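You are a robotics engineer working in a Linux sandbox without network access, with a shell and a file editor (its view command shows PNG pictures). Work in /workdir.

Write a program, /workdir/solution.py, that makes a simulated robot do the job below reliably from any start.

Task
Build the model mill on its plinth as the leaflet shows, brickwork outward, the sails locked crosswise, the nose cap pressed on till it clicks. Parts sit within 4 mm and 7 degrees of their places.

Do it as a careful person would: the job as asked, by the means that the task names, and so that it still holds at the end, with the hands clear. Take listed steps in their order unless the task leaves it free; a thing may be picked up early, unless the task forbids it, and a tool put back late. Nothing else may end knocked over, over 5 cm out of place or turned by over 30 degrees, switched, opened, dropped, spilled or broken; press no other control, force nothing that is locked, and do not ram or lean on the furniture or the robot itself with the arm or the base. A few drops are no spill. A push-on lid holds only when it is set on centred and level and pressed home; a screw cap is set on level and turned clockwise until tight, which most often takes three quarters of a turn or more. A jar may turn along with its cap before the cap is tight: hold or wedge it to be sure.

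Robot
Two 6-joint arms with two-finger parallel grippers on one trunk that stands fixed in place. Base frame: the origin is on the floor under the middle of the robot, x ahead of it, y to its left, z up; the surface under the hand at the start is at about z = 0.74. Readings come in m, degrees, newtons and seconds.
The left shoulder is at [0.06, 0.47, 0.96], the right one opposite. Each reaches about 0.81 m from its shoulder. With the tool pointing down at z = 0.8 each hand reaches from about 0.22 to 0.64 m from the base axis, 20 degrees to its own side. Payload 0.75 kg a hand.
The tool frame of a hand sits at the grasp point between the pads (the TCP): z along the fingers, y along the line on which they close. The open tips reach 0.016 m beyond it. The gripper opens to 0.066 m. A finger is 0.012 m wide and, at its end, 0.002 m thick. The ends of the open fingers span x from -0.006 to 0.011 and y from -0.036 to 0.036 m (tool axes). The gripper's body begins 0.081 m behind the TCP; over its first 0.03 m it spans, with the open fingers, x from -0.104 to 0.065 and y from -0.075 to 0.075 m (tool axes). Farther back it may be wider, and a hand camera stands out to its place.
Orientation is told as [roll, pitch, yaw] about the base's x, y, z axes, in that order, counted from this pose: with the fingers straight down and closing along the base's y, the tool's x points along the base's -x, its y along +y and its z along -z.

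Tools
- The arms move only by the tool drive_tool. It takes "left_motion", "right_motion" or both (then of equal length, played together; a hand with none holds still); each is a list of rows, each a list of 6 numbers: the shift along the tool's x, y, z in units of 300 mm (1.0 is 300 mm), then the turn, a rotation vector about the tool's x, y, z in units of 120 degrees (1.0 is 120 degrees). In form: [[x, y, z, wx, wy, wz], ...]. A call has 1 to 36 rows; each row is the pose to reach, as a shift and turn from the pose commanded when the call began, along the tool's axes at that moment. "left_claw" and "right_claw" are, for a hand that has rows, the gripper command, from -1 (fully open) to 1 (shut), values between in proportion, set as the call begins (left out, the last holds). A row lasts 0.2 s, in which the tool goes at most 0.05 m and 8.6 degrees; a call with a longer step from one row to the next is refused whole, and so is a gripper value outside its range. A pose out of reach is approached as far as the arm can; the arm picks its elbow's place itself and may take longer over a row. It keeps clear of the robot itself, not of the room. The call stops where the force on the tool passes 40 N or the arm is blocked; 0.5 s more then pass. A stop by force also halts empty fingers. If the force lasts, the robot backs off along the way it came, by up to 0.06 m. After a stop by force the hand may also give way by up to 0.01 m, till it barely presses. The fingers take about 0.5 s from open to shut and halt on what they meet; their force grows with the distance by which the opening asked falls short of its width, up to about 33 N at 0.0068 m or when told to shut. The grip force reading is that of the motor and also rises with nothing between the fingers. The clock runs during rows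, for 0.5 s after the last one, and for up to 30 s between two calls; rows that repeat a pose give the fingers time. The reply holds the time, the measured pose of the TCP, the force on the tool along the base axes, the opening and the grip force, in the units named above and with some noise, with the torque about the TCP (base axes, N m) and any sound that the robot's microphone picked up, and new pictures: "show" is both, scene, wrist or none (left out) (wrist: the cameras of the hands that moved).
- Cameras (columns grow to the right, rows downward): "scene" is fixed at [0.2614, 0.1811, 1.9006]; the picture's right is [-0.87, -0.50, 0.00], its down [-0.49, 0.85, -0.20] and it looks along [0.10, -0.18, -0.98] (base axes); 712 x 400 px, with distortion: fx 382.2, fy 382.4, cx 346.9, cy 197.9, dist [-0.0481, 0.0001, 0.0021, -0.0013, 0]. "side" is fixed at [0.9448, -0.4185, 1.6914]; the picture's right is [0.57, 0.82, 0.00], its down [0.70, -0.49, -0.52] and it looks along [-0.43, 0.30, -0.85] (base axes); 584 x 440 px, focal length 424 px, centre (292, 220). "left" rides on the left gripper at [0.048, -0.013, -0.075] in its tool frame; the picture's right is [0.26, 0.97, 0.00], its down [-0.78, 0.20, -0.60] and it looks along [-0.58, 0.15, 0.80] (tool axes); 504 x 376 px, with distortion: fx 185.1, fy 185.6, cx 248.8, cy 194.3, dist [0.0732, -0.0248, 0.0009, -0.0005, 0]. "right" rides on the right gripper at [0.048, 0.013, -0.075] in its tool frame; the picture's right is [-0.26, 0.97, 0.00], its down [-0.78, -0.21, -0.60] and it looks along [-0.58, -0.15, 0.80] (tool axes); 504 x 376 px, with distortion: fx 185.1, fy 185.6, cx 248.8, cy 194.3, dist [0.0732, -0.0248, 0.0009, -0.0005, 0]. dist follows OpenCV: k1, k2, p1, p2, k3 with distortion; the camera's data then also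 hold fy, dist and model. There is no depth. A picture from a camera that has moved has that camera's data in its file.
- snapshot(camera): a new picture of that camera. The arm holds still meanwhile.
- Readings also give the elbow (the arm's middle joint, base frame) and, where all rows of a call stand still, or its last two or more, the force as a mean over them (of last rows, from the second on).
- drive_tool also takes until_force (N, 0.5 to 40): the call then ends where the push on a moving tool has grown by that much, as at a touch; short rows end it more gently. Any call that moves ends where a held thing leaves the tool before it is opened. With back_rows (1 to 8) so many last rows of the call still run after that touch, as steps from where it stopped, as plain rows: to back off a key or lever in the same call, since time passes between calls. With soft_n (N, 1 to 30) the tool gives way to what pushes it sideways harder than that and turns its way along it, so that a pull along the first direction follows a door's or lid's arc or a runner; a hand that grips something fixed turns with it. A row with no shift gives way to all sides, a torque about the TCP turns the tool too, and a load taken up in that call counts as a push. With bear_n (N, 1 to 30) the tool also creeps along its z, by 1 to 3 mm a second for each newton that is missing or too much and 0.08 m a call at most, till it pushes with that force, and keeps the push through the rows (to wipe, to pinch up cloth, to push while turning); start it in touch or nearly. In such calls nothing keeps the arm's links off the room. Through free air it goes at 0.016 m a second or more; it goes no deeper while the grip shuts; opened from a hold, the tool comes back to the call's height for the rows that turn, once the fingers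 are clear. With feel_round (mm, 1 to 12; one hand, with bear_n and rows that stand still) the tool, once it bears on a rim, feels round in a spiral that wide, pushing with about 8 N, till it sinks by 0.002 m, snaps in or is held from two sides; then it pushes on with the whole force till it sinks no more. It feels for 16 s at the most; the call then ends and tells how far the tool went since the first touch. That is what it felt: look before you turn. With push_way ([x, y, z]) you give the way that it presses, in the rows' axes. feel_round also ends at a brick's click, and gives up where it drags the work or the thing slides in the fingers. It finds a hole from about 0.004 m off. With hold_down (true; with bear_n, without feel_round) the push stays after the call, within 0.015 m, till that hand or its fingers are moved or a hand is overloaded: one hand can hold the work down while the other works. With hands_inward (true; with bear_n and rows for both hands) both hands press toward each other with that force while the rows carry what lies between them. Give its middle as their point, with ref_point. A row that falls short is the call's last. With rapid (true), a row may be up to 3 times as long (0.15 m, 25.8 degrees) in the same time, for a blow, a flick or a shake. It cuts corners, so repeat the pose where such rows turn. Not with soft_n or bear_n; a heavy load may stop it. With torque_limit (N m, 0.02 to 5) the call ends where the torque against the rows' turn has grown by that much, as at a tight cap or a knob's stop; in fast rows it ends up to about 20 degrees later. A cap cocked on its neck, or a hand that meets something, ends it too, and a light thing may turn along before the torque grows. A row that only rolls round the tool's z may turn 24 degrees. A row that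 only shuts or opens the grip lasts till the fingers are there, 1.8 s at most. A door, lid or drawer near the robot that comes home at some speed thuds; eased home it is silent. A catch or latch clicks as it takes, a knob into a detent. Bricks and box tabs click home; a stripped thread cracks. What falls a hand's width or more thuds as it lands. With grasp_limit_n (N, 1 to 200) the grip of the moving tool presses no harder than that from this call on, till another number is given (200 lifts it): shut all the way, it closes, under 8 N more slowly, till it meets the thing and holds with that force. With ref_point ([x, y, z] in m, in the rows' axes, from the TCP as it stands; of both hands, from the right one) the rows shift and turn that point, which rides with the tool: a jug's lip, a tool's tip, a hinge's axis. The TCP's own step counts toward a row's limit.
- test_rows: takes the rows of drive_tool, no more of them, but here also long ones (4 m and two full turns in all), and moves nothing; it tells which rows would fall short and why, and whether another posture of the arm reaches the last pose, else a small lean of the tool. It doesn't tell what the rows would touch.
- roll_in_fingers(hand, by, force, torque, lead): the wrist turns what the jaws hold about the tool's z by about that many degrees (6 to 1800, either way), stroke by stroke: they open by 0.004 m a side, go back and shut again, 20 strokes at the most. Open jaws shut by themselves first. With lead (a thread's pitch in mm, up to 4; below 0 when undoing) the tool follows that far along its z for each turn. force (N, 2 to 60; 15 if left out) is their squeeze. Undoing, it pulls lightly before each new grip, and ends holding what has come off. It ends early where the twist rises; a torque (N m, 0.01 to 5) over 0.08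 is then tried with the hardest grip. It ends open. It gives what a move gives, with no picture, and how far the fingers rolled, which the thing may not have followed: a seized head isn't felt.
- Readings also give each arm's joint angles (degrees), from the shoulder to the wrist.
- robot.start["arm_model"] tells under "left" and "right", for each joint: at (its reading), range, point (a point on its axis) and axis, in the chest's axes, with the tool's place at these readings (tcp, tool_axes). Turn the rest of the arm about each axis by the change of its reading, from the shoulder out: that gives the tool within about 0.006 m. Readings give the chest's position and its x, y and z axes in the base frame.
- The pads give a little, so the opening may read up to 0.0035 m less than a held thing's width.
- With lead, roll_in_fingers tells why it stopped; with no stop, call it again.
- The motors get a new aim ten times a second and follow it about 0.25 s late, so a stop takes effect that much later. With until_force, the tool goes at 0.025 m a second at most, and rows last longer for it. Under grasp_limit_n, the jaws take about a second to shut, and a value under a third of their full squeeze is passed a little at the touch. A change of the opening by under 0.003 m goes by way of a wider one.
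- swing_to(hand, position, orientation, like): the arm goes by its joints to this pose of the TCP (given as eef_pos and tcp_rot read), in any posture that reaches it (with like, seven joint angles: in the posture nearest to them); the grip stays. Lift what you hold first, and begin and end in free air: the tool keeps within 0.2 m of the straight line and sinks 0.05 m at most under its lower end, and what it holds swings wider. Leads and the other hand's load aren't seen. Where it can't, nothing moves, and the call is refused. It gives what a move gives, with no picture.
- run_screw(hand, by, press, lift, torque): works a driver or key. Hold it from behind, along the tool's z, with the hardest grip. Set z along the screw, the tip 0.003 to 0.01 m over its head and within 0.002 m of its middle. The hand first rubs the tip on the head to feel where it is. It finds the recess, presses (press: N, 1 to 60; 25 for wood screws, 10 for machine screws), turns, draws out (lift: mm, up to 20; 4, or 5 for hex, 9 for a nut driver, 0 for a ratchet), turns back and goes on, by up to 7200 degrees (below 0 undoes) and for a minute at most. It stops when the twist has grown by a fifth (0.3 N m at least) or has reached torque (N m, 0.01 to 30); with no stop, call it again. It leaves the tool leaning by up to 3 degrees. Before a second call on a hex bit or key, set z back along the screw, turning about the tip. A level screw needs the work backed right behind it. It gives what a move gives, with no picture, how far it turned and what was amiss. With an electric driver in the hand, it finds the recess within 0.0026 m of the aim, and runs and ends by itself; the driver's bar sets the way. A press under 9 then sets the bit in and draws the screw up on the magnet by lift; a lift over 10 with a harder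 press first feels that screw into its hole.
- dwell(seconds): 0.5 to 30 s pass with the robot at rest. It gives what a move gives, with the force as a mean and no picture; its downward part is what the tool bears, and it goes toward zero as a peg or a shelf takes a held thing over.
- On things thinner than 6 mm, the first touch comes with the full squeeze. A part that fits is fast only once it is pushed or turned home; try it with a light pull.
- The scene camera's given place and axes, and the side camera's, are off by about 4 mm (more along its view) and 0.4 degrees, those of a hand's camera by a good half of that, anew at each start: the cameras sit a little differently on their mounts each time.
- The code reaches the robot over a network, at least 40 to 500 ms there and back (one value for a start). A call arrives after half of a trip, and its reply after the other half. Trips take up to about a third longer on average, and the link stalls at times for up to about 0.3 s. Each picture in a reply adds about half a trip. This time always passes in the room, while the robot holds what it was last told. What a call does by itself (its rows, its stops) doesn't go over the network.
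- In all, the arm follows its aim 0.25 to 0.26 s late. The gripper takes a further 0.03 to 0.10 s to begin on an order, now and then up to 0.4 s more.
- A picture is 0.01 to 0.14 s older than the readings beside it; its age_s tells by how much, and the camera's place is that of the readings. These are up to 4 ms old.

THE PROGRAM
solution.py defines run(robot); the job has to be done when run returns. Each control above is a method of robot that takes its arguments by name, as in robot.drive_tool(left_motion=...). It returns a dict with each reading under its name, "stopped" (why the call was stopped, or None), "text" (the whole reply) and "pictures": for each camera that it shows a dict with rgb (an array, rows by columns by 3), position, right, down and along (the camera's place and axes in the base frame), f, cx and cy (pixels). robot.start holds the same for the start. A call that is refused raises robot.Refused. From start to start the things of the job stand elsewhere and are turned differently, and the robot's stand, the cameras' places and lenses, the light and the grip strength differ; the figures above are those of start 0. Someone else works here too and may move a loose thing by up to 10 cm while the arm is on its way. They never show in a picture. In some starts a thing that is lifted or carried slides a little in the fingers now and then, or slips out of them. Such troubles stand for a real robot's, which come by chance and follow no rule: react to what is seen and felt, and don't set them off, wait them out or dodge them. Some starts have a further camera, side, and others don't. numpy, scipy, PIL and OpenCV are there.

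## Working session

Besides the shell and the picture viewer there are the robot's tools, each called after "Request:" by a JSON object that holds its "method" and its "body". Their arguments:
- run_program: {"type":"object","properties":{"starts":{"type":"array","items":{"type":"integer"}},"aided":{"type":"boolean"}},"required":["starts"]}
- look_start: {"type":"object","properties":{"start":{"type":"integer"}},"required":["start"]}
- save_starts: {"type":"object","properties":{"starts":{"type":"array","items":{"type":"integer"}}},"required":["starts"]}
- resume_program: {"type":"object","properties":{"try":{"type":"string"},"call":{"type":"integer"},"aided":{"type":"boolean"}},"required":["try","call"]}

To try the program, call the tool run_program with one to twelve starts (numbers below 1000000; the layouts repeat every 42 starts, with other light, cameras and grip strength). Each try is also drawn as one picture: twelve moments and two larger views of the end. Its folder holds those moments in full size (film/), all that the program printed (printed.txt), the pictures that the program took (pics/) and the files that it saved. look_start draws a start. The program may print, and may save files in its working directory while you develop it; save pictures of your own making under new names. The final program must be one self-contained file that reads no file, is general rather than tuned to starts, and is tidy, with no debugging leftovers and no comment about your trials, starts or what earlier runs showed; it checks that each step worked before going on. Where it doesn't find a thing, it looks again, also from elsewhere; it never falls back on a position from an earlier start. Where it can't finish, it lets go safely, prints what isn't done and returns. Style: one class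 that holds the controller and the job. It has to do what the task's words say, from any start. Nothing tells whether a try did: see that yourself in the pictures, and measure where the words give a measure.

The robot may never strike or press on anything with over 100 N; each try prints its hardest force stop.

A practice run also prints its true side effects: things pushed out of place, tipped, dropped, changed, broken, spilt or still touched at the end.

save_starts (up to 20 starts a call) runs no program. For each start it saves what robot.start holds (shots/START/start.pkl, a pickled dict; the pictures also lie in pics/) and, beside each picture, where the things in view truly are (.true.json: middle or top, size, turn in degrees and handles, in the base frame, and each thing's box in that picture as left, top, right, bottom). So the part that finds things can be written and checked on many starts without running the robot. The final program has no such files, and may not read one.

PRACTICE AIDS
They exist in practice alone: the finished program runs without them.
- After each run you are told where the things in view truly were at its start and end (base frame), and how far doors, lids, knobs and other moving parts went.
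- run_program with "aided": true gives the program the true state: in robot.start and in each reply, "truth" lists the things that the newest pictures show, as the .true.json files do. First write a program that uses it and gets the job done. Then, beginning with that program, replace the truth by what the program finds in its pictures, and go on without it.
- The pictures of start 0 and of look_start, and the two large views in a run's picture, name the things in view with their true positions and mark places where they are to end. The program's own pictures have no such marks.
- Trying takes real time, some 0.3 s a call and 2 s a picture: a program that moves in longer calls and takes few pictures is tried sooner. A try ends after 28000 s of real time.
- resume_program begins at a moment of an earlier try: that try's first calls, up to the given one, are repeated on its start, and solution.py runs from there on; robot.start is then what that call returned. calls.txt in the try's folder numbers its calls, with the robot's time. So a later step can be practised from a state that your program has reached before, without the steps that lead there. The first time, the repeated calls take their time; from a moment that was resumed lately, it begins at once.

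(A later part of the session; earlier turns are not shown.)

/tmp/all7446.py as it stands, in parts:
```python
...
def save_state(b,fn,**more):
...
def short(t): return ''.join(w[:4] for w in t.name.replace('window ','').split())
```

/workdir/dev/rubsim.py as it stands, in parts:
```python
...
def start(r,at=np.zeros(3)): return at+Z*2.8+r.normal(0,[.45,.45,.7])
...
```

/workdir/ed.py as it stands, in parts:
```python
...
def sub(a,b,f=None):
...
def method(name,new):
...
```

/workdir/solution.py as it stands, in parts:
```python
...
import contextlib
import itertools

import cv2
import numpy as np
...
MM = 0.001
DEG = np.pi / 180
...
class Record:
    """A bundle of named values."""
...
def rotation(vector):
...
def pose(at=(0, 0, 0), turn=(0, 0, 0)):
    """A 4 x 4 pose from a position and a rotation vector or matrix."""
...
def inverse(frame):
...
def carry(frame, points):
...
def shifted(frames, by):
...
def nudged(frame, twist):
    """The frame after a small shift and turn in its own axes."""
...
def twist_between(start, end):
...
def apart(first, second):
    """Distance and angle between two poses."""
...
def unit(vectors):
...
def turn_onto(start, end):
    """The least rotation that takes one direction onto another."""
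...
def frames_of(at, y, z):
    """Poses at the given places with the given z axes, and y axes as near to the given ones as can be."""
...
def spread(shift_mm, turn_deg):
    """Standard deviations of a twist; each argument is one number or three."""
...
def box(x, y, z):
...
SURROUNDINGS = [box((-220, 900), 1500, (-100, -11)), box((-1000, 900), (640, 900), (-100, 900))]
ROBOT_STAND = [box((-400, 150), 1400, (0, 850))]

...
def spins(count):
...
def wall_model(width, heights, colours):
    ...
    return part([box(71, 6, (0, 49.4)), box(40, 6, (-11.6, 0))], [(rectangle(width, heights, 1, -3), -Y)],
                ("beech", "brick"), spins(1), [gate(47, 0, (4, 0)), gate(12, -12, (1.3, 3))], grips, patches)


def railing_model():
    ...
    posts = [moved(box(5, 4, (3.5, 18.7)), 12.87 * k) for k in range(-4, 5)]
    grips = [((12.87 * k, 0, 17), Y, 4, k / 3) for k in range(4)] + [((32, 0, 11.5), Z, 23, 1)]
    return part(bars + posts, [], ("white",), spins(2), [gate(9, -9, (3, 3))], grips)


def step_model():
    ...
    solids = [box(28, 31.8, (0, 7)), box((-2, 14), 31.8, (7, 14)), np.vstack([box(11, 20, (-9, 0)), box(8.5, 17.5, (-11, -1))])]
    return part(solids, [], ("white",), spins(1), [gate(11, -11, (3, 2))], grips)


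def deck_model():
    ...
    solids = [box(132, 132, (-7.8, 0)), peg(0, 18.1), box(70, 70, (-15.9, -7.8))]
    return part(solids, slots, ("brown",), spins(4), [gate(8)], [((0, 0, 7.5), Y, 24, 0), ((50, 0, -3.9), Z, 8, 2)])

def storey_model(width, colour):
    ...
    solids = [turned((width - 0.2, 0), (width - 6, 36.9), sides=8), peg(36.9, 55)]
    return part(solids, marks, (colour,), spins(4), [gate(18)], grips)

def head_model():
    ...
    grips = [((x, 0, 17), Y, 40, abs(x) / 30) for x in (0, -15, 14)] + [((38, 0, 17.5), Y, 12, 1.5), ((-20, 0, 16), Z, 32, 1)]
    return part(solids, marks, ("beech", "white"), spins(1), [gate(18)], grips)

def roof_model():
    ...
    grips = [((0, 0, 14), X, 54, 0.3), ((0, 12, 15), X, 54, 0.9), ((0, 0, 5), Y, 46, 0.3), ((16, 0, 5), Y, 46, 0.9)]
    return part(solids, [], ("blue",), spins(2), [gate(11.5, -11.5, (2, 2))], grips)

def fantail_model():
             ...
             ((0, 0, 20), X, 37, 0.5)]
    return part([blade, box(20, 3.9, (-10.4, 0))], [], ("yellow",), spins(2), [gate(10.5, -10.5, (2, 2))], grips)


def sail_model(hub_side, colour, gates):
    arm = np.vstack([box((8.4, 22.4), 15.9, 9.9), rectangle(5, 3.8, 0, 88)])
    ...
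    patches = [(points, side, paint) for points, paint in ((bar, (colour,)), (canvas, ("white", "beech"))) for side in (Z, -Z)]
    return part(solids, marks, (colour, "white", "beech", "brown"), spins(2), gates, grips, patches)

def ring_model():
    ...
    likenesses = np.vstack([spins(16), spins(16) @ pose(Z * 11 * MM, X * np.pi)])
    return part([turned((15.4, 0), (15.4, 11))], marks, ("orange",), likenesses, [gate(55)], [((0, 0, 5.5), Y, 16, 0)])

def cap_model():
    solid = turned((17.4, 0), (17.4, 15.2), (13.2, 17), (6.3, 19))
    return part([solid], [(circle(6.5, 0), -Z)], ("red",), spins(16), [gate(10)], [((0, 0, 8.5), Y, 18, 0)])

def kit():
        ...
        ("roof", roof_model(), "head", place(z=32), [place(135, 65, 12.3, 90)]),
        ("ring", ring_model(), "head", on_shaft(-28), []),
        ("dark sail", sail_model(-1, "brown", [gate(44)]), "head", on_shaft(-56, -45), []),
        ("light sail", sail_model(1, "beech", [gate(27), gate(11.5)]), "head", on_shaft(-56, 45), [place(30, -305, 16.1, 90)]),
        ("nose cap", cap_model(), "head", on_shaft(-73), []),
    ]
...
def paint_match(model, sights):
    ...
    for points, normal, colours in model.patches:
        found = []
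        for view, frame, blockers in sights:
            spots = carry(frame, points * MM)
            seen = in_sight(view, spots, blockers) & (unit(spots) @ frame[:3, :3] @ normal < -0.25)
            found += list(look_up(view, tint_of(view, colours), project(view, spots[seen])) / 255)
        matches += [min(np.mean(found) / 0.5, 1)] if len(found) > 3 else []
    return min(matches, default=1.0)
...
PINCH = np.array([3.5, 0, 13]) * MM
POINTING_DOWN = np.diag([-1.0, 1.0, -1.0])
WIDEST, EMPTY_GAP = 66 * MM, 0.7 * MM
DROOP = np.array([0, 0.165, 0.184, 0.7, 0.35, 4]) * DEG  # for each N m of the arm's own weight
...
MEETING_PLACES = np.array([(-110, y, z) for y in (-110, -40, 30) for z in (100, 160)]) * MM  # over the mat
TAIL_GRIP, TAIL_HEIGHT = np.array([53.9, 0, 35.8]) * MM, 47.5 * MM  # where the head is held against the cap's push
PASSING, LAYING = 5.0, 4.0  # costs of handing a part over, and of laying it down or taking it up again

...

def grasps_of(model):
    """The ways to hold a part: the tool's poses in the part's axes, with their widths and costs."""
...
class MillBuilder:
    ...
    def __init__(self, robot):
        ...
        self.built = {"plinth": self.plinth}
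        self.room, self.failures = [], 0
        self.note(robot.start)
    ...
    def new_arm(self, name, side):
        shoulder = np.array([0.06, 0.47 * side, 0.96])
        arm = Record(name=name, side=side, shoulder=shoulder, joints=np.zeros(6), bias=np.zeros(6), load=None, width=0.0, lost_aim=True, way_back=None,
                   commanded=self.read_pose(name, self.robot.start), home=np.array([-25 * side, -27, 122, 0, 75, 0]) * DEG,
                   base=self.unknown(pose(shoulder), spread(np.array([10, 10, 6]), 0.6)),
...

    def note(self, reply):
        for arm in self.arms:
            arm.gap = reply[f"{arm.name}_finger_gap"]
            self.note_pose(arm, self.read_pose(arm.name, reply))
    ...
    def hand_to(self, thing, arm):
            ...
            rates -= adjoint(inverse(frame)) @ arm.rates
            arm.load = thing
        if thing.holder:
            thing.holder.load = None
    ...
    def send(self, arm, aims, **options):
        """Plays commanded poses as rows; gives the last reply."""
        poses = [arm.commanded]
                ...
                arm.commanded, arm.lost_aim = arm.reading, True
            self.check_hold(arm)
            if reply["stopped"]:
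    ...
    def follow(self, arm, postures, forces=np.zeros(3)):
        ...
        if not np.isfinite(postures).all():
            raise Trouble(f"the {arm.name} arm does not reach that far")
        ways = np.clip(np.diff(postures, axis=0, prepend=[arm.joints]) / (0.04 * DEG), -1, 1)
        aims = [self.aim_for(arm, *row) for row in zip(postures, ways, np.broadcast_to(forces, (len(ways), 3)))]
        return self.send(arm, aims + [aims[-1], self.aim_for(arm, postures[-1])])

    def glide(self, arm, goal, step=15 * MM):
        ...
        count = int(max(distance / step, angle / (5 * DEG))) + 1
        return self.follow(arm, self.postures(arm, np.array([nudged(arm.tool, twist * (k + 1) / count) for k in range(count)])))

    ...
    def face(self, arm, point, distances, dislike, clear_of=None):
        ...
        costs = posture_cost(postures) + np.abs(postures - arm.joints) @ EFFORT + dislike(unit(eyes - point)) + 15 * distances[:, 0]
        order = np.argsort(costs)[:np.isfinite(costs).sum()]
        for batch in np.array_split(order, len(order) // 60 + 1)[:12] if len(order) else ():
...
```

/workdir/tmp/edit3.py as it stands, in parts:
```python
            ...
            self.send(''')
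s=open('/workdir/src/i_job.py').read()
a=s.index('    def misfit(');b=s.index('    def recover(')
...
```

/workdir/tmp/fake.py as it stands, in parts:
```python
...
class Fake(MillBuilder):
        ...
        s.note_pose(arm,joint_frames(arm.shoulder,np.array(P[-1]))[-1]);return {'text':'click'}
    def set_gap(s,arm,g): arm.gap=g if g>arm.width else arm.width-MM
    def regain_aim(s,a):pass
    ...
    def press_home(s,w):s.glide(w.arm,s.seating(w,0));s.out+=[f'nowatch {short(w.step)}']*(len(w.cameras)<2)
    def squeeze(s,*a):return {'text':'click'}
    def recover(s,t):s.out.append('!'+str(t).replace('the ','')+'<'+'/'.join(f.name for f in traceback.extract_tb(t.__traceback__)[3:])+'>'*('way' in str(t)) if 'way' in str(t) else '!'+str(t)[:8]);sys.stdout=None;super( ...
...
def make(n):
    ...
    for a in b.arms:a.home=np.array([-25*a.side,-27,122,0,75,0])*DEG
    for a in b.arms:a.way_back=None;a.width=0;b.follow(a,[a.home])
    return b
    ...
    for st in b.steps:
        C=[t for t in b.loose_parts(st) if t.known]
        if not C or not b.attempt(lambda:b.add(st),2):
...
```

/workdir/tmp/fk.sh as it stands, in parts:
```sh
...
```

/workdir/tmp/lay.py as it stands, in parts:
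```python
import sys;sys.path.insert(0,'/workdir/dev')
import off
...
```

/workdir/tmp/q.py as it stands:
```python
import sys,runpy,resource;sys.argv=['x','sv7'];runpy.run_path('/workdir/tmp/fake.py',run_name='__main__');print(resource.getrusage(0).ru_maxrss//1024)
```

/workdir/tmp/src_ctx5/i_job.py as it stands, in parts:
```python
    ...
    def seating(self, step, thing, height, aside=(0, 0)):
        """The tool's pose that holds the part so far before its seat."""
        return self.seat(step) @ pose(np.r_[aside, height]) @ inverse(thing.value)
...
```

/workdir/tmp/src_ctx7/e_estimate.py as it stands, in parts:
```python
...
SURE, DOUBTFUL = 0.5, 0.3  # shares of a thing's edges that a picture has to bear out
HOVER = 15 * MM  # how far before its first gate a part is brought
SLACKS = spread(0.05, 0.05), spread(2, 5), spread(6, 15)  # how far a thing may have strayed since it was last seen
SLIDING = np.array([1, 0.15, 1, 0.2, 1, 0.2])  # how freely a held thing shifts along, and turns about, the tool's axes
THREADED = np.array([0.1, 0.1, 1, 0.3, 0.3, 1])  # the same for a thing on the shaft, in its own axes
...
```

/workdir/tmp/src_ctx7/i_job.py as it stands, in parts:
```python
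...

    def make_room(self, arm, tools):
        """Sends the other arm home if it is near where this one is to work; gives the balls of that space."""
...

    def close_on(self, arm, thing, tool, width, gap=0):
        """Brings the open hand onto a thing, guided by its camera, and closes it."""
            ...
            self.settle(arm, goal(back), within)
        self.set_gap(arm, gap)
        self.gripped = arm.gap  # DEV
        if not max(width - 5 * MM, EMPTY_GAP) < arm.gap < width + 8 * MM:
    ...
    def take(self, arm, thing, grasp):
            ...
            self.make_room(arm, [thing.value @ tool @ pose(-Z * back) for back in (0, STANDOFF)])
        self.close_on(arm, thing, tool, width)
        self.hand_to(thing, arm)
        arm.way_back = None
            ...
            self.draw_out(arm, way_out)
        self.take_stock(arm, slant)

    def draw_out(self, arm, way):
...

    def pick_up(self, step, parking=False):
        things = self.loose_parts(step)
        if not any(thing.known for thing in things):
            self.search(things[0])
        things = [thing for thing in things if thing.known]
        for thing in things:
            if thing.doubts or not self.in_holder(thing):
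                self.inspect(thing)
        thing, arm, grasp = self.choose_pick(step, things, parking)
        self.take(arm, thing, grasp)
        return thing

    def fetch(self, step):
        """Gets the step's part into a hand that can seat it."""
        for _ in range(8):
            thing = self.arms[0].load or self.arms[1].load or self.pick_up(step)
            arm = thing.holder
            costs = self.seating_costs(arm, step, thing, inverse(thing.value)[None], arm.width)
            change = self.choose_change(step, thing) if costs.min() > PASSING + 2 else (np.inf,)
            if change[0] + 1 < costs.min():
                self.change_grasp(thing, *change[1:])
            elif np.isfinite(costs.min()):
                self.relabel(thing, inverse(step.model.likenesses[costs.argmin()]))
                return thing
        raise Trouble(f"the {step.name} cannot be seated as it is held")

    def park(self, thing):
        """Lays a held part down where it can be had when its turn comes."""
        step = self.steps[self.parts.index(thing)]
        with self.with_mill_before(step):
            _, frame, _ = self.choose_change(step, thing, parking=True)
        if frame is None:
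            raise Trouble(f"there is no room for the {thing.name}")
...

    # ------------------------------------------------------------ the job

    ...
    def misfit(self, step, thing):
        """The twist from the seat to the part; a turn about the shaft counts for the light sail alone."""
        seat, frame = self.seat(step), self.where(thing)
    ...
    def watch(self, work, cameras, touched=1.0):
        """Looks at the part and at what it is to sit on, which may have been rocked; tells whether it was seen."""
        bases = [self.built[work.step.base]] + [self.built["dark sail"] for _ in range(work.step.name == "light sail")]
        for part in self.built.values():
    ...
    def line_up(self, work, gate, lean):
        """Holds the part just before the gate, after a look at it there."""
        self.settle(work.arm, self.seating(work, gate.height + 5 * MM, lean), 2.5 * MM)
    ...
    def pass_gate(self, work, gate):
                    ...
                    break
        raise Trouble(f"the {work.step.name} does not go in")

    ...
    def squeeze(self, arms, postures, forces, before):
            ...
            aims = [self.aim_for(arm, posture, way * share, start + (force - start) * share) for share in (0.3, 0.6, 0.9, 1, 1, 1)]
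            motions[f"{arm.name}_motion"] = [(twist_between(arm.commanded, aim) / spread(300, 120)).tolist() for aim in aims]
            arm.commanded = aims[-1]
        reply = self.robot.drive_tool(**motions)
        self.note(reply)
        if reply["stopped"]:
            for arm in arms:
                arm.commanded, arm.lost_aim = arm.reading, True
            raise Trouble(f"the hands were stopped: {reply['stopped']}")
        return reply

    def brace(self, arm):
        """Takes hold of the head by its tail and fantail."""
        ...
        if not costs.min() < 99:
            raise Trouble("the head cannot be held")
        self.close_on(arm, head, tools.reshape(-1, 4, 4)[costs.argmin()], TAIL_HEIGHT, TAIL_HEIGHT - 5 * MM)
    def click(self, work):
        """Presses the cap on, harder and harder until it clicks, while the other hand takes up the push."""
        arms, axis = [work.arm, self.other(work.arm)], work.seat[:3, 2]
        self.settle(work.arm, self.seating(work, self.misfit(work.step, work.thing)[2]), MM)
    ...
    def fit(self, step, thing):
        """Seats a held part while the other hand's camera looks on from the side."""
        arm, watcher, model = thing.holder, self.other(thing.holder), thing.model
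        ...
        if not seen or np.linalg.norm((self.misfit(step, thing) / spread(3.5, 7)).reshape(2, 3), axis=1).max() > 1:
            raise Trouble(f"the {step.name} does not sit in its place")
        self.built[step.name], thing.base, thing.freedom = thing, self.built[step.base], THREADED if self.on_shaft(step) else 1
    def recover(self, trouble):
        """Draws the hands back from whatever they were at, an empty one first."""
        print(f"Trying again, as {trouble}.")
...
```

```bash
cd /workdir; cat > tmp/e1.py <<'E'
import sys;sys.path.insert(0,'/workdir')
from ed import *
# ---- kit
sub('ROBOT_STAND = [box((-400, 150), 1400, (0, 850))]','''ROBOT_STAND = [box((-400, 170), 1400, (0, 865))]
SHAFT_TIP = np.array([-83, 0, 22]) * MM  # on the head
# How hard a part is rubbed about at one attempt after the other to get it in; nought is a straight push.
TAB, FLIMSY_TAB, PEG, SHAFT = (1,), (0.7, 1), (0, 0.8, 1), (0, 0, 0.5, 0.7)
# Where the head is held against the cap's push: point between the fingertips, line of closing, width, cost.
BRACES = [((-1, y, 20), X, 54, 0) for y in (-14, 14)] + [((53.9, 0, 35.8), Z, 47.5, 20)]''')
method('gate','''
def gate(height, vigours, depth=4.5):
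    """A height over its seat at which a part has to be lined up, and how far past that the hand aims."""
    return Record(height=height * MM, vigours=vigours, depth=depth * MM)
''')
sub('[gate(47, 0, (4, 0)), gate(12, -12, (1.3, 3))]','[gate(47, PEG), gate(12, TAB)]')
sub('[gate(9, -9, (3, 3))]','[gate(9, TAB)]')
sub('Y, 4, k / 3) for k','Y, 4, k * k / 3) for k')
sub('[gate(11, -11, (3, 2))]','[gate(11, TAB)]')
sub('[gate(8)]','[gate(8, PEG)]')
sub('spins(4), [gate(18)]','spins(4), [gate(18, PEG)]')
sub('spins(1), [gate(18)]','spins(1), [gate(18, PEG)]')
sub('[gate(11.5, -11.5, (2, 2))]','[gate(11.5, FLIMSY_TAB, 3.5)]')
sub('[gate(10.5, -10.5, (2, 2))]','[gate(10.5, FLIMSY_TAB, 3.2)]')
sub('[gate(55)]','[gate(54.6, SHAFT)]')
sub('[gate(10)]','[gate(8, SHAFT)]')
sub('on_shaft(-28)','on_shaft(-28.4)')
sub('[gate(44)]), "head", on_shaft(-56, -45)','[42.6]), "head", on_shaft(-57.3, -45)')
sub('[gate(27), gate(11.5)]), "head", on_shaft(-56, 45)','[25.9, 10.3]), "head", on_shaft(-57.3, 45)')
sub('on_shaft(-73)','on_shaft(-75)')
sub('def sail_model(hub_side, colour, gates):','def sail_model(hub_side, colour, heights):')
sub('''    return part(solids, marks, (colour, "white", "beech", "brown"), spins(2), gates''','''    gates = [gate(height, SHAFT) for height in heights]
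    return part(solids, marks, (colour, "white", "beech", "brown"), spins(2), gates''')
# ---- grasps
sub('''TAIL_GRIP, TAIL_HEIGHT = np.array([53.9, 0, 35.8]) * MM, 47.5 * MM  # where the head is held against the cap's push
''','')
sub('''def grasps_of(model):''','''def tools_for(grips, pitch):
    """The tool's poses all round each grip's line of closing, with their widths and costs."""
    found = []
    for (point, line, width, cost), side in itertools.product(grips, (1, -1)):
        ways = rotation(np.outer(np.arange(0, 360, pitch) * DEG, line)) @ (X if line[2] else Z)
        found += [(tool @ pose(-PINCH), width * MM, cost) for tool in frames_of(np.array(point) * MM, line * side, ways)]
    return map(np.array, zip(*found))


def grasps_of(model):''')
sub('''        found = []
        for (point, line, width, cost), side in itertools.product(model.grips, (1, -1)):
            ways = rotation(np.outer(np.arange(0, 360, 15) * DEG, line)) @ (X if line[2] else Z)
            found += [(tool @ pose(-PINCH), width * MM, cost) for tool in frames_of(np.array(point) * MM, line * side, ways)]
        tools, widths, costs = map(np.array, zip(*found))
''','''        tools, widths, costs = tools_for(model.grips, 15)
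''')
# ---- estimate
sub('self.room, self.failures = [], 0','self.room, self.failures, self.clicked = [], 0, False')
sub('''    def note(self, reply):
''','''    def note(self, reply):
        self.clicked |= bool(re.search("heard.*(snap|click)", reply["text"]))
''')
sub('import itertools\n','import itertools\nimport re\n')
sub('''load=None, width=0.0, lost_aim=True, way_back=None,
''','''
                   load=None, width=0.0, wear=0, lost_aim=True, way_back=None,
''')
sub('bias=np.zeros(6), \n','bias=np.zeros(6),\n')
sub('            arm.load = thing\n','            arm.load, arm.wear = thing, 0\n')
# ---- motion
sub('''            self.note(reply)
            if reply["stopped"]:
                arm.commanded, arm.lost_aim = arm.reading, True
            self.check_hold(arm)
            if reply["stopped"]:
                raise Trouble(f"the {arm.name} arm was stopped: {reply['stopped']}")
        return reply
''','''            self.check_move(reply, [arm])
''')
sub('Plays commanded poses as rows; gives the last reply.','Plays commanded poses as rows.')
method('check_hold','''
    def check_move(self, reply, arms):
        """Takes the readings, and makes sure that the move ran to its end and nothing was lost on the way."""
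        self.note(reply)
        mishap = reply["stopped"] or "out of reach" in reply["text"] and "a pose was out of reach"
        for arm in arms if mishap else ():
            arm.commanded, arm.lost_aim = arm.reading if reply["stopped"] else self.aim_for(arm, arm.joints), True
        for arm, thing in [(arm, arm.load) for arm in arms if arm.load and arm.gap < EMPTY_GAP]:
            self.hand_to(thing, None)
            thing.known, mishap = False, f"the {thing.name} left the {arm.name} hand"
        if mishap:
            raise Trouble(mishap)
''')
sub('        return self.send(arm, aims + [','        self.send(arm, aims + [')
sub('        return self.follow(arm, self.postures(arm, np.array([nudged','        self.follow(arm, self.postures(arm, np.array([nudged')
method('set_gap','''
    def set_gap(self, arm, gap, **options):
        if gap < WIDEST or arm.gap < WIDEST - MM:
            options[f"{arm.name}_claw"] = float(np.clip(1 - 2 * gap / WIDEST, -1, 1))
            self.send(arm, [arm.commanded], **options)
''')
sub('''        order = np.argsort(costs)[:np.isfinite(costs).sum()]''','''        order = np.argsort(costs + self.failures * self.random.random(len(costs)))[:np.isfinite(costs).sum()]''')
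# ---- plan
method('way_out','''
    def drawn_place(self, step):
        """Where the leaflet has the step's part, whatever play there is in the parts below."""
        return (self.plinth.value if step.base == "plinth" else self.drawn_place(self.step_named(step.base))) @ step.seat

    def depth_in(self, step, thing):
        """How far the thing has entered the step's seat; nought if it is elsewhere."""
        x, y, z = carry(inverse(self.seat(step)), self.middle(thing)) - thing.model.centre
        return max(thing.model.entry - z, 0) * (np.hypot(x, y) < 6 * MM and z > -5 * MM)

    def threaded(self, thing):
        """Whether the thing stays on the shaft by itself."""
        if "head" not in self.built:
            return False
        x, y, z = carry(inverse(self.built["head"].value) @ self.where(thing), thing.model.balance) - SHAFT_TIP
        return np.hypot(y, z) < 6 * MM and (3 * MM < x < 60 * MM or self.clicked and thing is self.parts[-1])

    def way_out(self, thing):
        """The shift that frees a part from where it lies, or from a seat in which it sits amiss.
        Nothing is drawn off the shaft, for the mill would come along."""
        for step in self.steps:
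            if step.model is thing.model and step.base in self.built and self.depth_in(step, thing):
                return self.seat(step)[:3, 2] * (self.depth_in(step, thing) + HOVER) * (not self.threaded(thing))
        return Z * LIFT
''')
# ---- handling
sub('def close_on(self, arm, thing, tool, width, gap=0):','def close_on(self, arm, thing, tool, width, squeeze=FULL_SQUEEZE):')
sub('        self.set_gap(arm, gap)\n','        self.set_gap(arm, 0, grasp_limit_n=squeeze)\n')
sub('''        self.close_on(arm, thing, tool, width)
''','''        may_jam = slant and width < 7 * MM and self.in_holder(thing)
        self.close_on(arm, thing, tool, width, 4 + 2 * self.failures if may_jam else FULL_SQUEEZE)
''')
sub('''        self.take_stock(arm, slant)
''','''        if may_jam:
            self.set_gap(arm, 0, grasp_limit_n=FULL_SQUEEZE)
        self.take_stock(arm, slant)
''')
sub('WIDEST, EMPTY_GAP = 66 * MM, 0.7 * MM','WIDEST, EMPTY_GAP, FULL_SQUEEZE = 66 * MM, 0.7 * MM, 200')
method('pick_up','''
    def pick_up(self, step, parking=False):
        """Takes up one of the parts that suit the step, a stray one first."""
        things = self.loose_parts(step)
        for thing in things:
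            if not thing.known:
                self.search(thing)
            if thing.doubts or not self.in_holder(thing):
                self.inspect(thing)
        thing, arm, grasp = self.choose_pick(step, [thing for thing in things if not self.in_holder(thing)] or things, parking)
        self.take(arm, thing, grasp)
        return thing
''')
method('fetch','''
    def fetch(self, step):
        """Gets the step's part into a hand that can seat it; a grasp with which that has failed counts for less."""
        for _ in range(8):
            thing = self.arms[0].load or self.arms[1].load or self.pick_up(step)
            arm = thing.holder
            if self.threaded(thing):
                self.relabel_for(step, thing)
                return thing
            costs = self.seating_costs(arm, step, thing, inverse(thing.value)[None], arm.width) + 4 * arm.wear
            change = self.choose_change(step, thing) if costs.min() > PASSING + 2 else (np.inf,)
            if change[0] + 1 < costs.min():
                self.change_grasp(thing, *change[1:])
            elif np.isfinite(costs.min()):
                self.relabel(thing, inverse(step.model.likenesses[costs.argmin()]))
                return thing
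            else:
                break
        raise Trouble(f"the {step.name} cannot be seated as it is held")
''')
sub('''    def make_room(self''','''    def relabel_for(self, step, thing):
        """Takes the like-looking turn that is nearest to the step's seat."""
        seat, frame = self.seat(step), self.where(thing)
        self.relabel(thing, min(thing.model.likenesses, key=lambda likeness: apart(seat, frame @ likeness)[1]))

    def make_room(self''')
s=open('/workdir/src/i_job.py').read()
i=s.index('    # ------------------------------------------------------------ the job')
open('/workdir/src/i_job.py','w').write(s[:i])
E
python3 tmp/e1.py && git -C /workdir status 2>/dev/null | head -1; mv src/i_job.py src/i_handling.py; cat > src/j_job.py <<'E'
    # ------------------------------------------------------------ seating a part

    @staticmethod
    def on_shaft(step):
        return step.seat[2, 2] < 0.5

    def misfit(self, step, thing):
        """The twist from the seat to the part; a turn about the shaft counts for the light sail alone."""
        seat, frame = self.seat(step), self.where(thing)
        if self.on_shaft(step) and step.name != "light sail":
            frame = pose(frame[:3, 3], turn_onto(seat[:3, 2], frame[:3, 2]) @ seat[:3, :3])
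        return twist_between(seat, frame)

    def sits(self, step, thing):
        """Whether the part is seen in its place; on the shaft it has more play."""
        self.relabel_for(step, thing)
        allowed = spread(4.2, 10) if self.on_shaft(step) else spread(3.5, 6.5)
        fast = self.clicked or step is not self.steps[-1]
        return fast and np.linalg.norm((self.misfit(step, thing) / allowed).reshape(2, 3), axis=1).max() < 1

    def take_aim(self, work):
        """Notes where the seat is and how the part is held. A part on the shaft may be rocking the mill,
        so the seat then stays where it was, and only its turn is renewed."""
        seat, thing = self.seat(work.step), work.thing
        if self.threaded(thing):
            turned_like = seat if work.step.name == "light sail" else self.where(thing)
            seat = frames_of(work.seat[:3, 3], turned_like[:3, 1], work.seat[:3, 2])
        work.seat, work.grip = seat, inverse(thing.value)

    @staticmethod
    def seating(work, height):
        """The tool's pose that holds the part so far before its seat."""
        return work.seat @ pose(Z * height) @ work.aside @ work.grip

    def watch(self, work, cameras, touched=1.0):
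        """Looks at the part and at what it is to sit on, which may have been rocked; tells whether it was seen."""
        bases = [self.built[work.step.base]] + [self.built["dark sail"] for _ in range(work.step.name == "light sail")]
        for part in self.built.values():
            self.unsettle(part, spread(0.25, 0.35) * touched * (1 + 3 * (part.freedom is THREADED)))
        self.unsettle(work.thing, spread(0.5, 1.2))
        return max(self.look(camera, *bases, work.thing).scores.get(work.thing, 0) for camera in cameras) > SURE

    def gauge(self, work):
        """The part's misfit after a push, as seen from the side, and by its own hand's camera where in doubt."""
        self.watch(work, work.cameras[-1:], 2)
        if self.on_shaft(work.step) or apart(work.thing.value, inverse(work.grip))[0] > 2.5 * MM:
            self.watch(work, work.cameras[:1], 0.5)
        self.report("saw", work)  # DEV
        return self.misfit(work.step, work.thing)

    def push(self, work, start, end, vigour=0):
        """Moves the part from one height to the other, rubbing it to and fro so that it slips in.
        The arm yields outward as it presses, so it aims a little inward."""
        arm, count = work.arm, 3 + int(abs(start - end) / (4 * MM) + 27 * vigour)
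        sideways, outward, axis = frames_of(0 * Z, work.seat[:3, 3] - arm.shoulder, work.seat[:3, 2])[:3, :3].T
        waves = np.sin(np.outer(np.arange(count), (1, 1.6)) + self.random.uniform(0, 2 * np.pi, 2))
        waves[-1] = 0
        ways = vigour * waves @ [outward, sideways]
        tools = np.array([self.seating(work, height) for height in np.linspace(start, end, count)])
        lead = work.lead - 0.8 * MM * outward * max(vigour, self.on_shaft(work.step))
        self.follow(arm, self.postures(arm, shifted(tools, 1.6 * MM * ways + lead)), 0.7 * ways)
        self.report(f"pushed {vigour}", work)  # DEV
        if self.on_shaft(work.step) and not vigour:
            miss = carry(tools[-1], PINCH) - carry(arm.tool, PINCH)
            work.lead = np.clip(work.lead + 0.35 * (miss - axis * (miss @ axis)), -1.5 * MM, 1.5 * MM)

    def line_up(self, work, gate):
        """Holds the part just before the gate, after a look at it there."""
        self.settle(work.arm, self.seating(work, gate.height + 5 * MM), 2.5 * MM)
        self.watch(work, work.cameras)
        self.take_aim(work)
        self.settle(work.arm, self.seating(work, gate.height + 2.5 * MM), 0.8 * MM, work.seat[:3, 2])
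        self.report("lined", work)  # DEV

    def pass_gate(self, work, gate):
        """Lines the part up and tries it lightly, each time a little differently, until it goes in."""
        for attempt, vigour in zip(range(10), itertools.cycle(gate.vigours)):
            work.aside = nudged(np.eye(4), self.random.normal(0, attempt * spread(0.08 * (X + Y), 0.2 * Z)))
            self.line_up(work, gate)
            aim = gate.height - gate.depth
            self.push(work, aim + 2.5 * MM if vigour else gate.height + MM, aim, vigour)
            misfit = self.gauge(work)
            if 1.2 * MM < gate.height - misfit[2] < THROUGH:
                self.push(work, aim, aim - 3 * MM)
                misfit = self.gauge(work)
            level = self.on_shaft(work.step) or abs(misfit[4]) < 4 * DEG
            if gate.height - misfit[2] > THROUGH and np.linalg.norm(misfit[:2]) < 3.5 * MM and level:
                work.aside = nudged(np.eye(4), twist_between(np.eye(4), work.aside) / 2)
                return
        raise Trouble(f"the {work.step.name} does not go in")

    def press_home(self, work):
        """Slides the part on, stretch by stretch; where it sticks, the hand eases off and then rubs it on."""
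        height, stalls = self.misfit(work.step, work.thing)[2], 0
        for _ in range(12):
            self.push(work, height - MM, max(height - 14 * MM / (1 + bool(stalls)), -(2 + stalls) * MM), 0.2 * stalls)
            height, before = self.gauge(work)[2], height
            if height < (2 + 0.5 * stalls) * MM:
                return
            stalls = (stalls + 1) * (height > before - 3 * MM)
            if stalls > 4:
                break
            if stalls:
                self.settle(work.arm, self.seating(work, height + MM), MM)
        raise Trouble(f"the {work.step.name} does not go home")

    def square_up(self, work):
        """Turns a part of the tower, and with it those below, the way the leaflet has it."""
        work.seat = frames_of(work.seat[:3, 3], self.drawn_place(work.step)[:3, 1], work.seat[:3, 2])
        work.aside = np.eye(4)
        if abs(twist_between(work.seat, self.where(work.thing))[5]) > 1.2 * DEG:
            self.glide(work.arm, self.seating(work, 0))

    def brace(self, arm):
        """Takes hold of the head."""
        head, other = self.built["head"], self.other(arm)
        tools, widths, costs = tools_for(BRACES, 10)
        slants = np.array([0, -9, 9, -18, 18]) * DEG
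        tools = np.array([makeshift(tools, widths * (costs > 0), slant, 0) for slant in slants])
        costs = costs + self.reach_costs(arm, head, head.value @ tools, widths, 0 * Z) + (slants[:, None] / (3 * DEG)) ** 2
        fine = np.isfinite(costs)
        if fine.any():
            balls = self.arm_balls(arm, self.postures(arm, head.value @ tools[fine]), WIDEST)
            costs[fine] += 99 * (least_gap(balls, self.arm_balls(other, other.joints, other.gap)) < 5 * MM)
        self.brace_costs = costs  # DEV
        if not costs.min() < 99:
            raise Trouble("the head cannot be held")
        best = np.unravel_index(costs.argmin(), costs.shape)
        self.close_on(arm, head, tools[best], widths[best[1]])

    def squeeze(self, arms, tools, before, after):
        """Has the hands push against each other, going from one force and common shift to the next."""
        motions = {}
        for arm, tool, sign in zip(arms, tools, (1, -1)):
            leverage = sign * tool[:3, :3] @ tool_rates(joint_frames(0, arm.joints))[:3]
            aims = [self.aim_for(arm, self.postures(arm, shifted(tool, shift)), np.tanh(force @ leverage / 0.15) * (sign > 0), sign * force)
                    for force, shift in [before + (after - before) * share for share in (0.3, 0.6, 0.9, 1, 1, 1)]]
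            if not np.isfinite(aims).all():
                raise Trouble(f"the {arm.name} arm does not reach that far")
            motions[arm] = aims
        rows = {f"{arm.name}_motion": [(twist_between(arm.commanded, aim) / spread(300, 120)).tolist() for aim in aims]
                for arm, aims in motions.items()}
        reply = self.robot.drive_tool(**rows)
        for arm in arms:
            arm.commanded = motions[arm][-1]
        self.check_move(reply, arms)

    def click(self, work):
        """Presses the cap on, harder and harder until it clicks, while the other hand takes up the push.
        If nothing is heard, a light pull shows whether it is fast."""
        arm, helper = work.arm, self.other(work.arm)
        self.settle(arm, self.seating(work, self.misfit(work.step, work.thing)[2]), MM)
        self.brace(helper)
        tools, state = [arm.tool, helper.tool], np.zeros((2, 3))
        line = unit(carry(tools[1], PINCH) - carry(tools[0], PINCH))
        for force in (2, 4, 6, 8, 10, 12, 14, 17, 20, 23, 26):
            state, before = np.array([line * force, state[1] - 0.8 * (helper.tool - tools[1])[:3, 3]]), state
            self.squeeze([arm, helper], tools, before, state)
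            self.report(f"squeeze {force} {state[1] / MM}", work)  # DEV
            if self.clicked or apart(inverse(tools[1]) @ tools[0], inverse(helper.tool) @ arm.tool)[0] > 14 * MM:
                break
        self.squeeze([arm, helper], tools, state, state / 2)
        self.squeeze([arm, helper], tools, state / 2, state * 0)
        self.report("squeeze 0", work)  # DEV
        if not self.clicked:
            self.glide(arm, self.seating(work, 14 * MM), 4 * MM)
            self.clicked = self.gauge(work)[2] < 3 * MM
            if not self.clicked:
                raise Trouble("the nose cap did not click")
        self.let_go(helper)

    def fit(self, step, thing):
        """Seats a held part while the other hand's camera looks on from the side."""
        arm, watcher, model = thing.holder, self.other(thing.holder), thing.model
        work = Record(step=step, thing=thing, arm=arm, cameras=[arm.camera], seat=self.seat(step), aside=np.eye(4), lead=0 * Z)
        self.take_aim(work)
        arm.wear, self.clicked = arm.wear + 1, False
        hover, home = (self.seating(work, height) for height in (model.entry + HOVER, 0))
        space = self.make_room(arm, [hover, home, home @ pose(-Z * STANDOFF)])
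        if not self.depth_in(step, thing):
            self.travel(arm, self.postures(arm, hover))
        arm.way_back = hover
        if self.look_on(watcher, carry(work.seat, Z * model.entry), thing, space):
            work.cameras.append(watcher.camera)
        self.unsettle(thing, SLACKS[1] / 2)
        self.watch(work, work.cameras[::-1])
        self.take_aim(work)
        for gate in model.gates:
            if gate.height - self.misfit(step, thing)[2] < THROUGH:
                self.pass_gate(work, gate)
        (self.click if step is self.steps[-1] else self.press_home)(work)
        if any(later.base == step.name for later in self.steps):
            self.square_up(work)
        self.let_go(arm)
        self.unsettle(thing, spread(1, 1 + 2 * self.on_shaft(step)))
        seen = self.watch(work, work.cameras, 2)
        self.report("left", work)  # DEV
        if not (seen and self.sits(step, thing)):
            raise Trouble(f"the {step.name} does not sit in its place")

    # ------------------------------------------------------------ the job

    def recover(self, trouble):
        """Draws the hands back from whatever they were at, an empty one first."""
        print(f"Trying again: {trouble}.")
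        self.unsettle_mat(3)
        for arm in sorted(self.arms, key=lambda arm: bool(arm.load)):
            with contextlib.suppress(Trouble, self.robot.Refused):
                if arm.load and self.threaded(arm.load):
                    self.let_go(arm)
                elif arm.way_back is not None:
                    self.back_off(arm)

    def attempt(self, action, tries):
        for self.failures in range(tries):
            try:
                action()
                return True
            except (Trouble, self.robot.Refused) as trouble:
                self.recover(trouble)
        return False

    def left_in_seat(self, step):
        """The part that an earlier attempt left in the step's seat, if a new look shows that it sits well."""
        for thing in self.loose_parts(step):
            if thing.known and not thing.holder and self.depth_in(step, thing):
                self.inspect(thing)
                if self.sits(step, thing):
                    return thing
        return None

    def add(self, step):
        thing = self.left_in_seat(step)
        if not thing:
            self.look_ahead(step)
            thing = self.fetch(step)
            self.fit(step, thing)
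        self.built[step.name] = thing
        thing.base, thing.freedom = self.built[step.base], THREADED if self.on_shaft(step) else 1

    def withdraw(self):
        """Lays down what is still held and takes the hands away."""
        for arm in self.arms:
            if arm.load:
                self.attempt(lambda: arm.load and self.park(arm.load), 3)
        for arm in self.arms:
            self.attempt(lambda: self.go_home(arm), 3)

    def build(self):
        if self.attempt(self.survey, 3):
            for step in self.steps:
                if not self.attempt(lambda: self.add(step), 10):
                    break
        self.withdraw()
        missing = [step.name for step in self.steps if step.name not in self.built]
        print(f"Not done: {', '.join(missing)}." if missing else "The mill is built.")
E
python3 mk.py; python3 -m pyflakes solution.py 2>/dev/null; cat dev/off.py; cat tmp/lay.py | head -20; python3 -c "
import pickle;s=pickle.load(open('shots/0/start.pkl','rb'));print(list(s))"
```

```text
2275 lines
import os,sys
os.environ['OFFLINE']='1';os.environ['OMP_NUM_THREADS']='1';os.environ['OPENBLAS_NUM_THREADS']='1'
sys.path.insert(0,'/workdir');import mk
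_fn=f'/tmp/all{os.getpid()}.py';_s=mk.source()+open('/workdir/dev/harness.py').read();open(_fn,'w').write(_s);exec(compile(_s,_fn,'exec'))
def use(n): exec(compile(open(f'/workdir/dev/{n}.py').read(),f'/workdir/dev/{n}.py','exec'),globals());return globals()
def free_survey(cls,d,upto=999):
    b=cls(Replay(d));R=b.robot;done=set();b.views=[]
    while R.i+1<len(R.L) and R.n<upto:
        k,kw,r=R.L[R.i+1]
        if k!='snapshot':b.note(getattr(R,k)());continue
        c=[c for c in b.cameras+[a.camera for a in b.arms] if c.name==kw['camera']][0]
        if c.holder and c not in done:done.add(c);b.calibrate_camera(c.holder)
        elif not b.mat.known:b.find_mat();b.find_leaflet([b.look(c) for c in b.cameras])
        else:b.views.append(b.look(c))
    return b
def _hook(t,e,tb):
    for f in traceback.extract_tb(tb)[-4:]:print(' ',f.name,f.lineno,f.line[:150])
    print(t.__name__,e)
sys.excepthook=_hook
import sys;sys.path.insert(0,'/workdir/dev')
import off
from off import *
import kin
class Still:
    def __init__(s,n):s.start=pickle.load(open(f'shots/{n}/start.pkl','rb'))
    def snapshot(s,camera):return s.start
if __name__=='__main__':
  for s in map(int,sys.argv[1:]):
    b=MillBuilder(Still(s));b.find_mat();b.find_leaflet([b.look(c) for c in b.cameras]);V=[b.look(c) for c in b.cameras];b.find_missing(V)
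    T=kin.truth(s);o=[x for x in T if x['name']=='door wall'];o=o[0]['centre']-np.array([-.105,.27,.031]) if o else np.zeros(3)
    out=[f'{short(p)[:4]}({",".join(str(int(v)) for v in carry(inverse(b.mat.value),b.middle(p))[:2]*1e3)})' if p.known else short(p)[:4]+'?' for p in b.parts if p.name in('ring','nose cap','dark sail')]
    out+=[f'{x["name"].replace("mill ","").replace("gallery ","")[:4]}({",".join(str(int(v)) for v in (x["centre"]-o)[:2]*1e3)})' for x in T if x['name'] in('mill head','mill roof','mill fantail','gallery deck','wide storey')]
    print(s,(o[:2]*1e3).round().astype(int),len(b.cameras),*out);save_state(b,f'tmp/st{s}.pkl')
['stopped', 'text', 'time', 'left_eef_pos', 'left_tcp_rot', 'left_wrist_force', 'left_torque', 'left_finger_gap', 'left_finger_force', 'left_joint angles', 'left_elbow', 'right_eef_pos', 'right_tcp_rot', 'right_wrist_force', 'right_torque', 'right_finger_gap', 'right_finger_force', 'right_joint angles', 'right_elbow', 'chest position', 'chest axes', 'pictures', 'arm_model']
```

```bash
cd /workdir; cat > tmp/e2.py <<'E'
import sys;sys.path.insert(0,'/workdir')
from ed import *
sub('''HOVER = 15 * MM  # how far before its first gate a part is brought
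''','''HOVER = 15 * MM  # how far before its first gate a part is brought
THROUGH = 3.5 * MM  # how far past a gate a part has to be seen
''')
sub('arm.wear, self.clicked = arm.wear + 1, False','arm.wear, self.clicked = arm.wear + 1, self.clicked and self.threaded(thing)')
f='/workdir/tmp/fake.py'
sub("def set_gap(s,arm,g):","def set_gap(s,arm,g,**k):",f)
sub("def squeeze(s,*a):return {'text':'click'}","def squeeze(s,*a):s.clicked=True\n    def brace(s,a):\n        try:super().brace(a)\n        finally:c=s.brace_costs;s.out.append(f'BRACE{a.name[0]} {c[0,:144].min():.1f} {c[:,:144].min():.1f} {c[:,144:].min():.1f}')",f)
sub("a.way_back=None;","a.way_back=None;a.wear=0;",f)
sub("    return b\n","    b.room[1]=(shape(ROBOT_STAND,pitch=500),np.eye(4))\n    return b\n",f)
sub("        C=[t for","        if st is b.steps[-1]:o=b.out;b.out=[];save_state(b,f'tmp/cap_{n}.pkl');b.out=o\n        C=[t for",f)
E
python3 tmp/e2.py; bash tmp/fk.sh sv0 sv2 sv3 sv7 sv10 sv12 sv31 sv36 st1 st5
```

```text
sv0 [ 0.528  -0.0034] roof:l14sk9w54 PARK LAY leftwall:l10w6 PASS backwall:l6w6 door:l11w28 LAY fronrail:r13w4 PASS leftrail:r7w4 PASS fant:r13sk27w4 darksail:r7sk27w16 lighsail:r6w34 !no grasp !no grasp FAIL nosecap 61s
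sv2 [0.5357 0.0058] leftwall:l9w6 PASS backwall:l6w6 fronrail:r12w4 PASS righrail:r7w4 PASS fant:r12sk27w4 darksail:r11sk-36w16 BRACEl 1.5 1.5 20.8 35s
sv3 [0.4656 0.0328] righrail:r7w4 PASS fant:r12sk-18w4 PASS BRACEr 1.9 1.9 20.8 31s
sv7 [0.5219 0.0033] leftwall:l9w6 PASS righwall:l7w6 door:l9w32 LAY fronrail:r9w4 righrail:r7w4 PASS fant:r12sk18w4 darksail:r3sk-18w16 BRACEr 1.9 1.9 20.7 33s
sv10 [ 0.5288 -0.0008] roof:l18sk9w54 PARK LAY righwall:l9w6 PASS leftwall:l9w6 PASS doorwall:l10sk-9w6 backrail:r12w4 fronrail:r7w4 PASS fant:r12sk27w4 BRACEr 1.9 1.9 20.8 38s
sv12 [0.5221 0.0089] backwall:l11w6 PASS leftwall:l9w6 PASS doorwall:l11sk-9w6 door:l10w28 LAY leftrail:r14w4 PASS righrail:r7w4 PASS fant:r14sk27w4 !no grasp !no grasp FAIL darksail BRACEr 1.9 1.9 20.8 36s
sv31 [0.4771 0.008 ] BRACEl 1.5 1.5 20.7 21s
sv36 [0.4711 0.0424] door:l13w28 LAY fronrail:r7w4 PASS fant:r12sk-18w4 PASS !no grasp !no grasp FAIL roof lighsail:r6w16 BRACEr 1.9 1.9 20.8 31s
st1 [0.4116 0.0033] ring:r9w16 PARK LAY leftwall:l7w49 PASS BRACEl 1.5 1.5 20.7 45s
st5 [ 0.435  -0.0076] !no grasp !no grasp FAIL backwall BRACEl 1.5 1.5 20.7 26s
```

```bash
cd /workdir; cat tmp/dbg1.py; cat > tmp/dbg3.py <<'E'
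import sys;sys.path.insert(0,'/workdir/tmp')
from fake import *
import fake
name,n=sys.argv[1:3]
b=make(n);st=b.step_named(name);t=b.parts[b.steps.index(st)]
print(name,'at',carry(inverse(b.mat.value),b.middle(t))*1e3,'axes',t.value[:3,:3].T.round(2).tolist(),'mat',b.mat.value[:3,3])
print('near',[(short(o),(carry(inverse(b.mat.value),b.middle(o))*1e3).round().tolist()) for o in b.parts if o.known and o is not t and np.linalg.norm(b.middle(o)-b.middle(t))<.12],'leaflet',(carry(inverse(b.mat.value),b.leaflet.value[:3,3])*1e3).round())
earlier=b.parts[:b.steps.index(st)]
def show(tag):
    c,_,a,g=b.cheapest_pick([t],(0,0));print(tag,round(c,1),a and a.name,g and (g[1],g[2]/DEG))
show('now')
with b.with_mill_before(b.steps[0],earlier):show('bare')
with b.with_mill_before(st,earlier):show('later')
with b.with_mill_before(b.steps[0],[x for x in b.things() if x is not t]):show('nothing')
with b.with_mill_before(b.steps[0],[x for x in b.things() if x not in(t,b.mat)]):show('mat only')
E
for a in "nose cap:sv0" "dark sail:sv12" "roof:sv36"; do python3 tmp/dbg3.py "${a%:*}" ${a#*:}; done
```

```text
import sys;sys.path.insert(0,'/workdir/tmp')
from fake import *
for n in sys.argv[2:]:
    b=make(n);st=b.step_named(sys.argv[1]);t=b.parts[b.steps.index(st)];g=grasps_of(t.model);L=t.model.likenesses
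    print(n,b.mat.value[:2,3],carry(inverse(b.mat.value),b.middle(t))*1e3)
    for how,ex in zip(MAKESHIFTS,g.extras):
        tools=makeshift(L[:,None]@g.tools,g.widths,*how);o=[]
        for arm in b.arms:
            T=t.value@tools;ik=np.isfinite(posture_cost(b.postures(arm,T)))
            c=b.reach_costs(arm,t,T,g.widths,Z*LIFT)
            for w in np.unique(g.widths):
                m=g.widths==w
                if ik[:,m].any():o.append(f'{arm.name[0]}w{w*1e3:.0f}: ik{ik[:,m].sum()} c{c[:,m].min():.1f} +ex{(c+ex)[:,m].min():.1f}')
        if o and not how[1]:print('  ',how[0]/DEG,' | '.join(o))
nose cap at [155.8459 -86.0377   9.4019] axes [[1.0, 0.08, -0.01], [-0.08, 1.0, 0.02], [0.01, -0.02, 1.0]] mat [ 0.528  -0.0034  0.751 ]
near [('fant', [135.0, -40.0, 25.0])] leaflet [220.  -3.  -5.]
now inf None None
bare 3.6 right (np.float64(0.018000000000000002), np.float64(0.0))
later inf None None
nothing 2.7 right (np.float64(0.018000000000000002), np.float64(0.0))
mat only 3.5 right (np.float64(0.018000000000000002), np.float64(0.0))
dark sail at [ 178.9995 -342.9187    0.1848] axes [[0.2, 0.98, -0.0], [-0.98, 0.2, 0.02], [0.02, -0.0, 1.0]] mat [0.5221 0.0089 0.7512]
near [] leaflet [191.   2.  -5.]
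now inf None None
bare inf None None
later inf None None
nothing 2.0 right (np.float64(0.016), np.float64(-18.0))
mat only inf None None
roof at [138.215   15.5314  18.4585] axes [[-0.92, 0.39, -0.01], [-0.33, -0.79, -0.52], [-0.21, -0.47, 0.86]] mat [0.4711 0.0424 0.7512]
near [('fant', [135.0, -40.0, 24.0])] leaflet [230.  44.  -5.]
now inf None None
bare inf None None
later inf None None
nothing 1.0 left (np.float64(0.046), np.float64(9.0))
mat only inf None None
```

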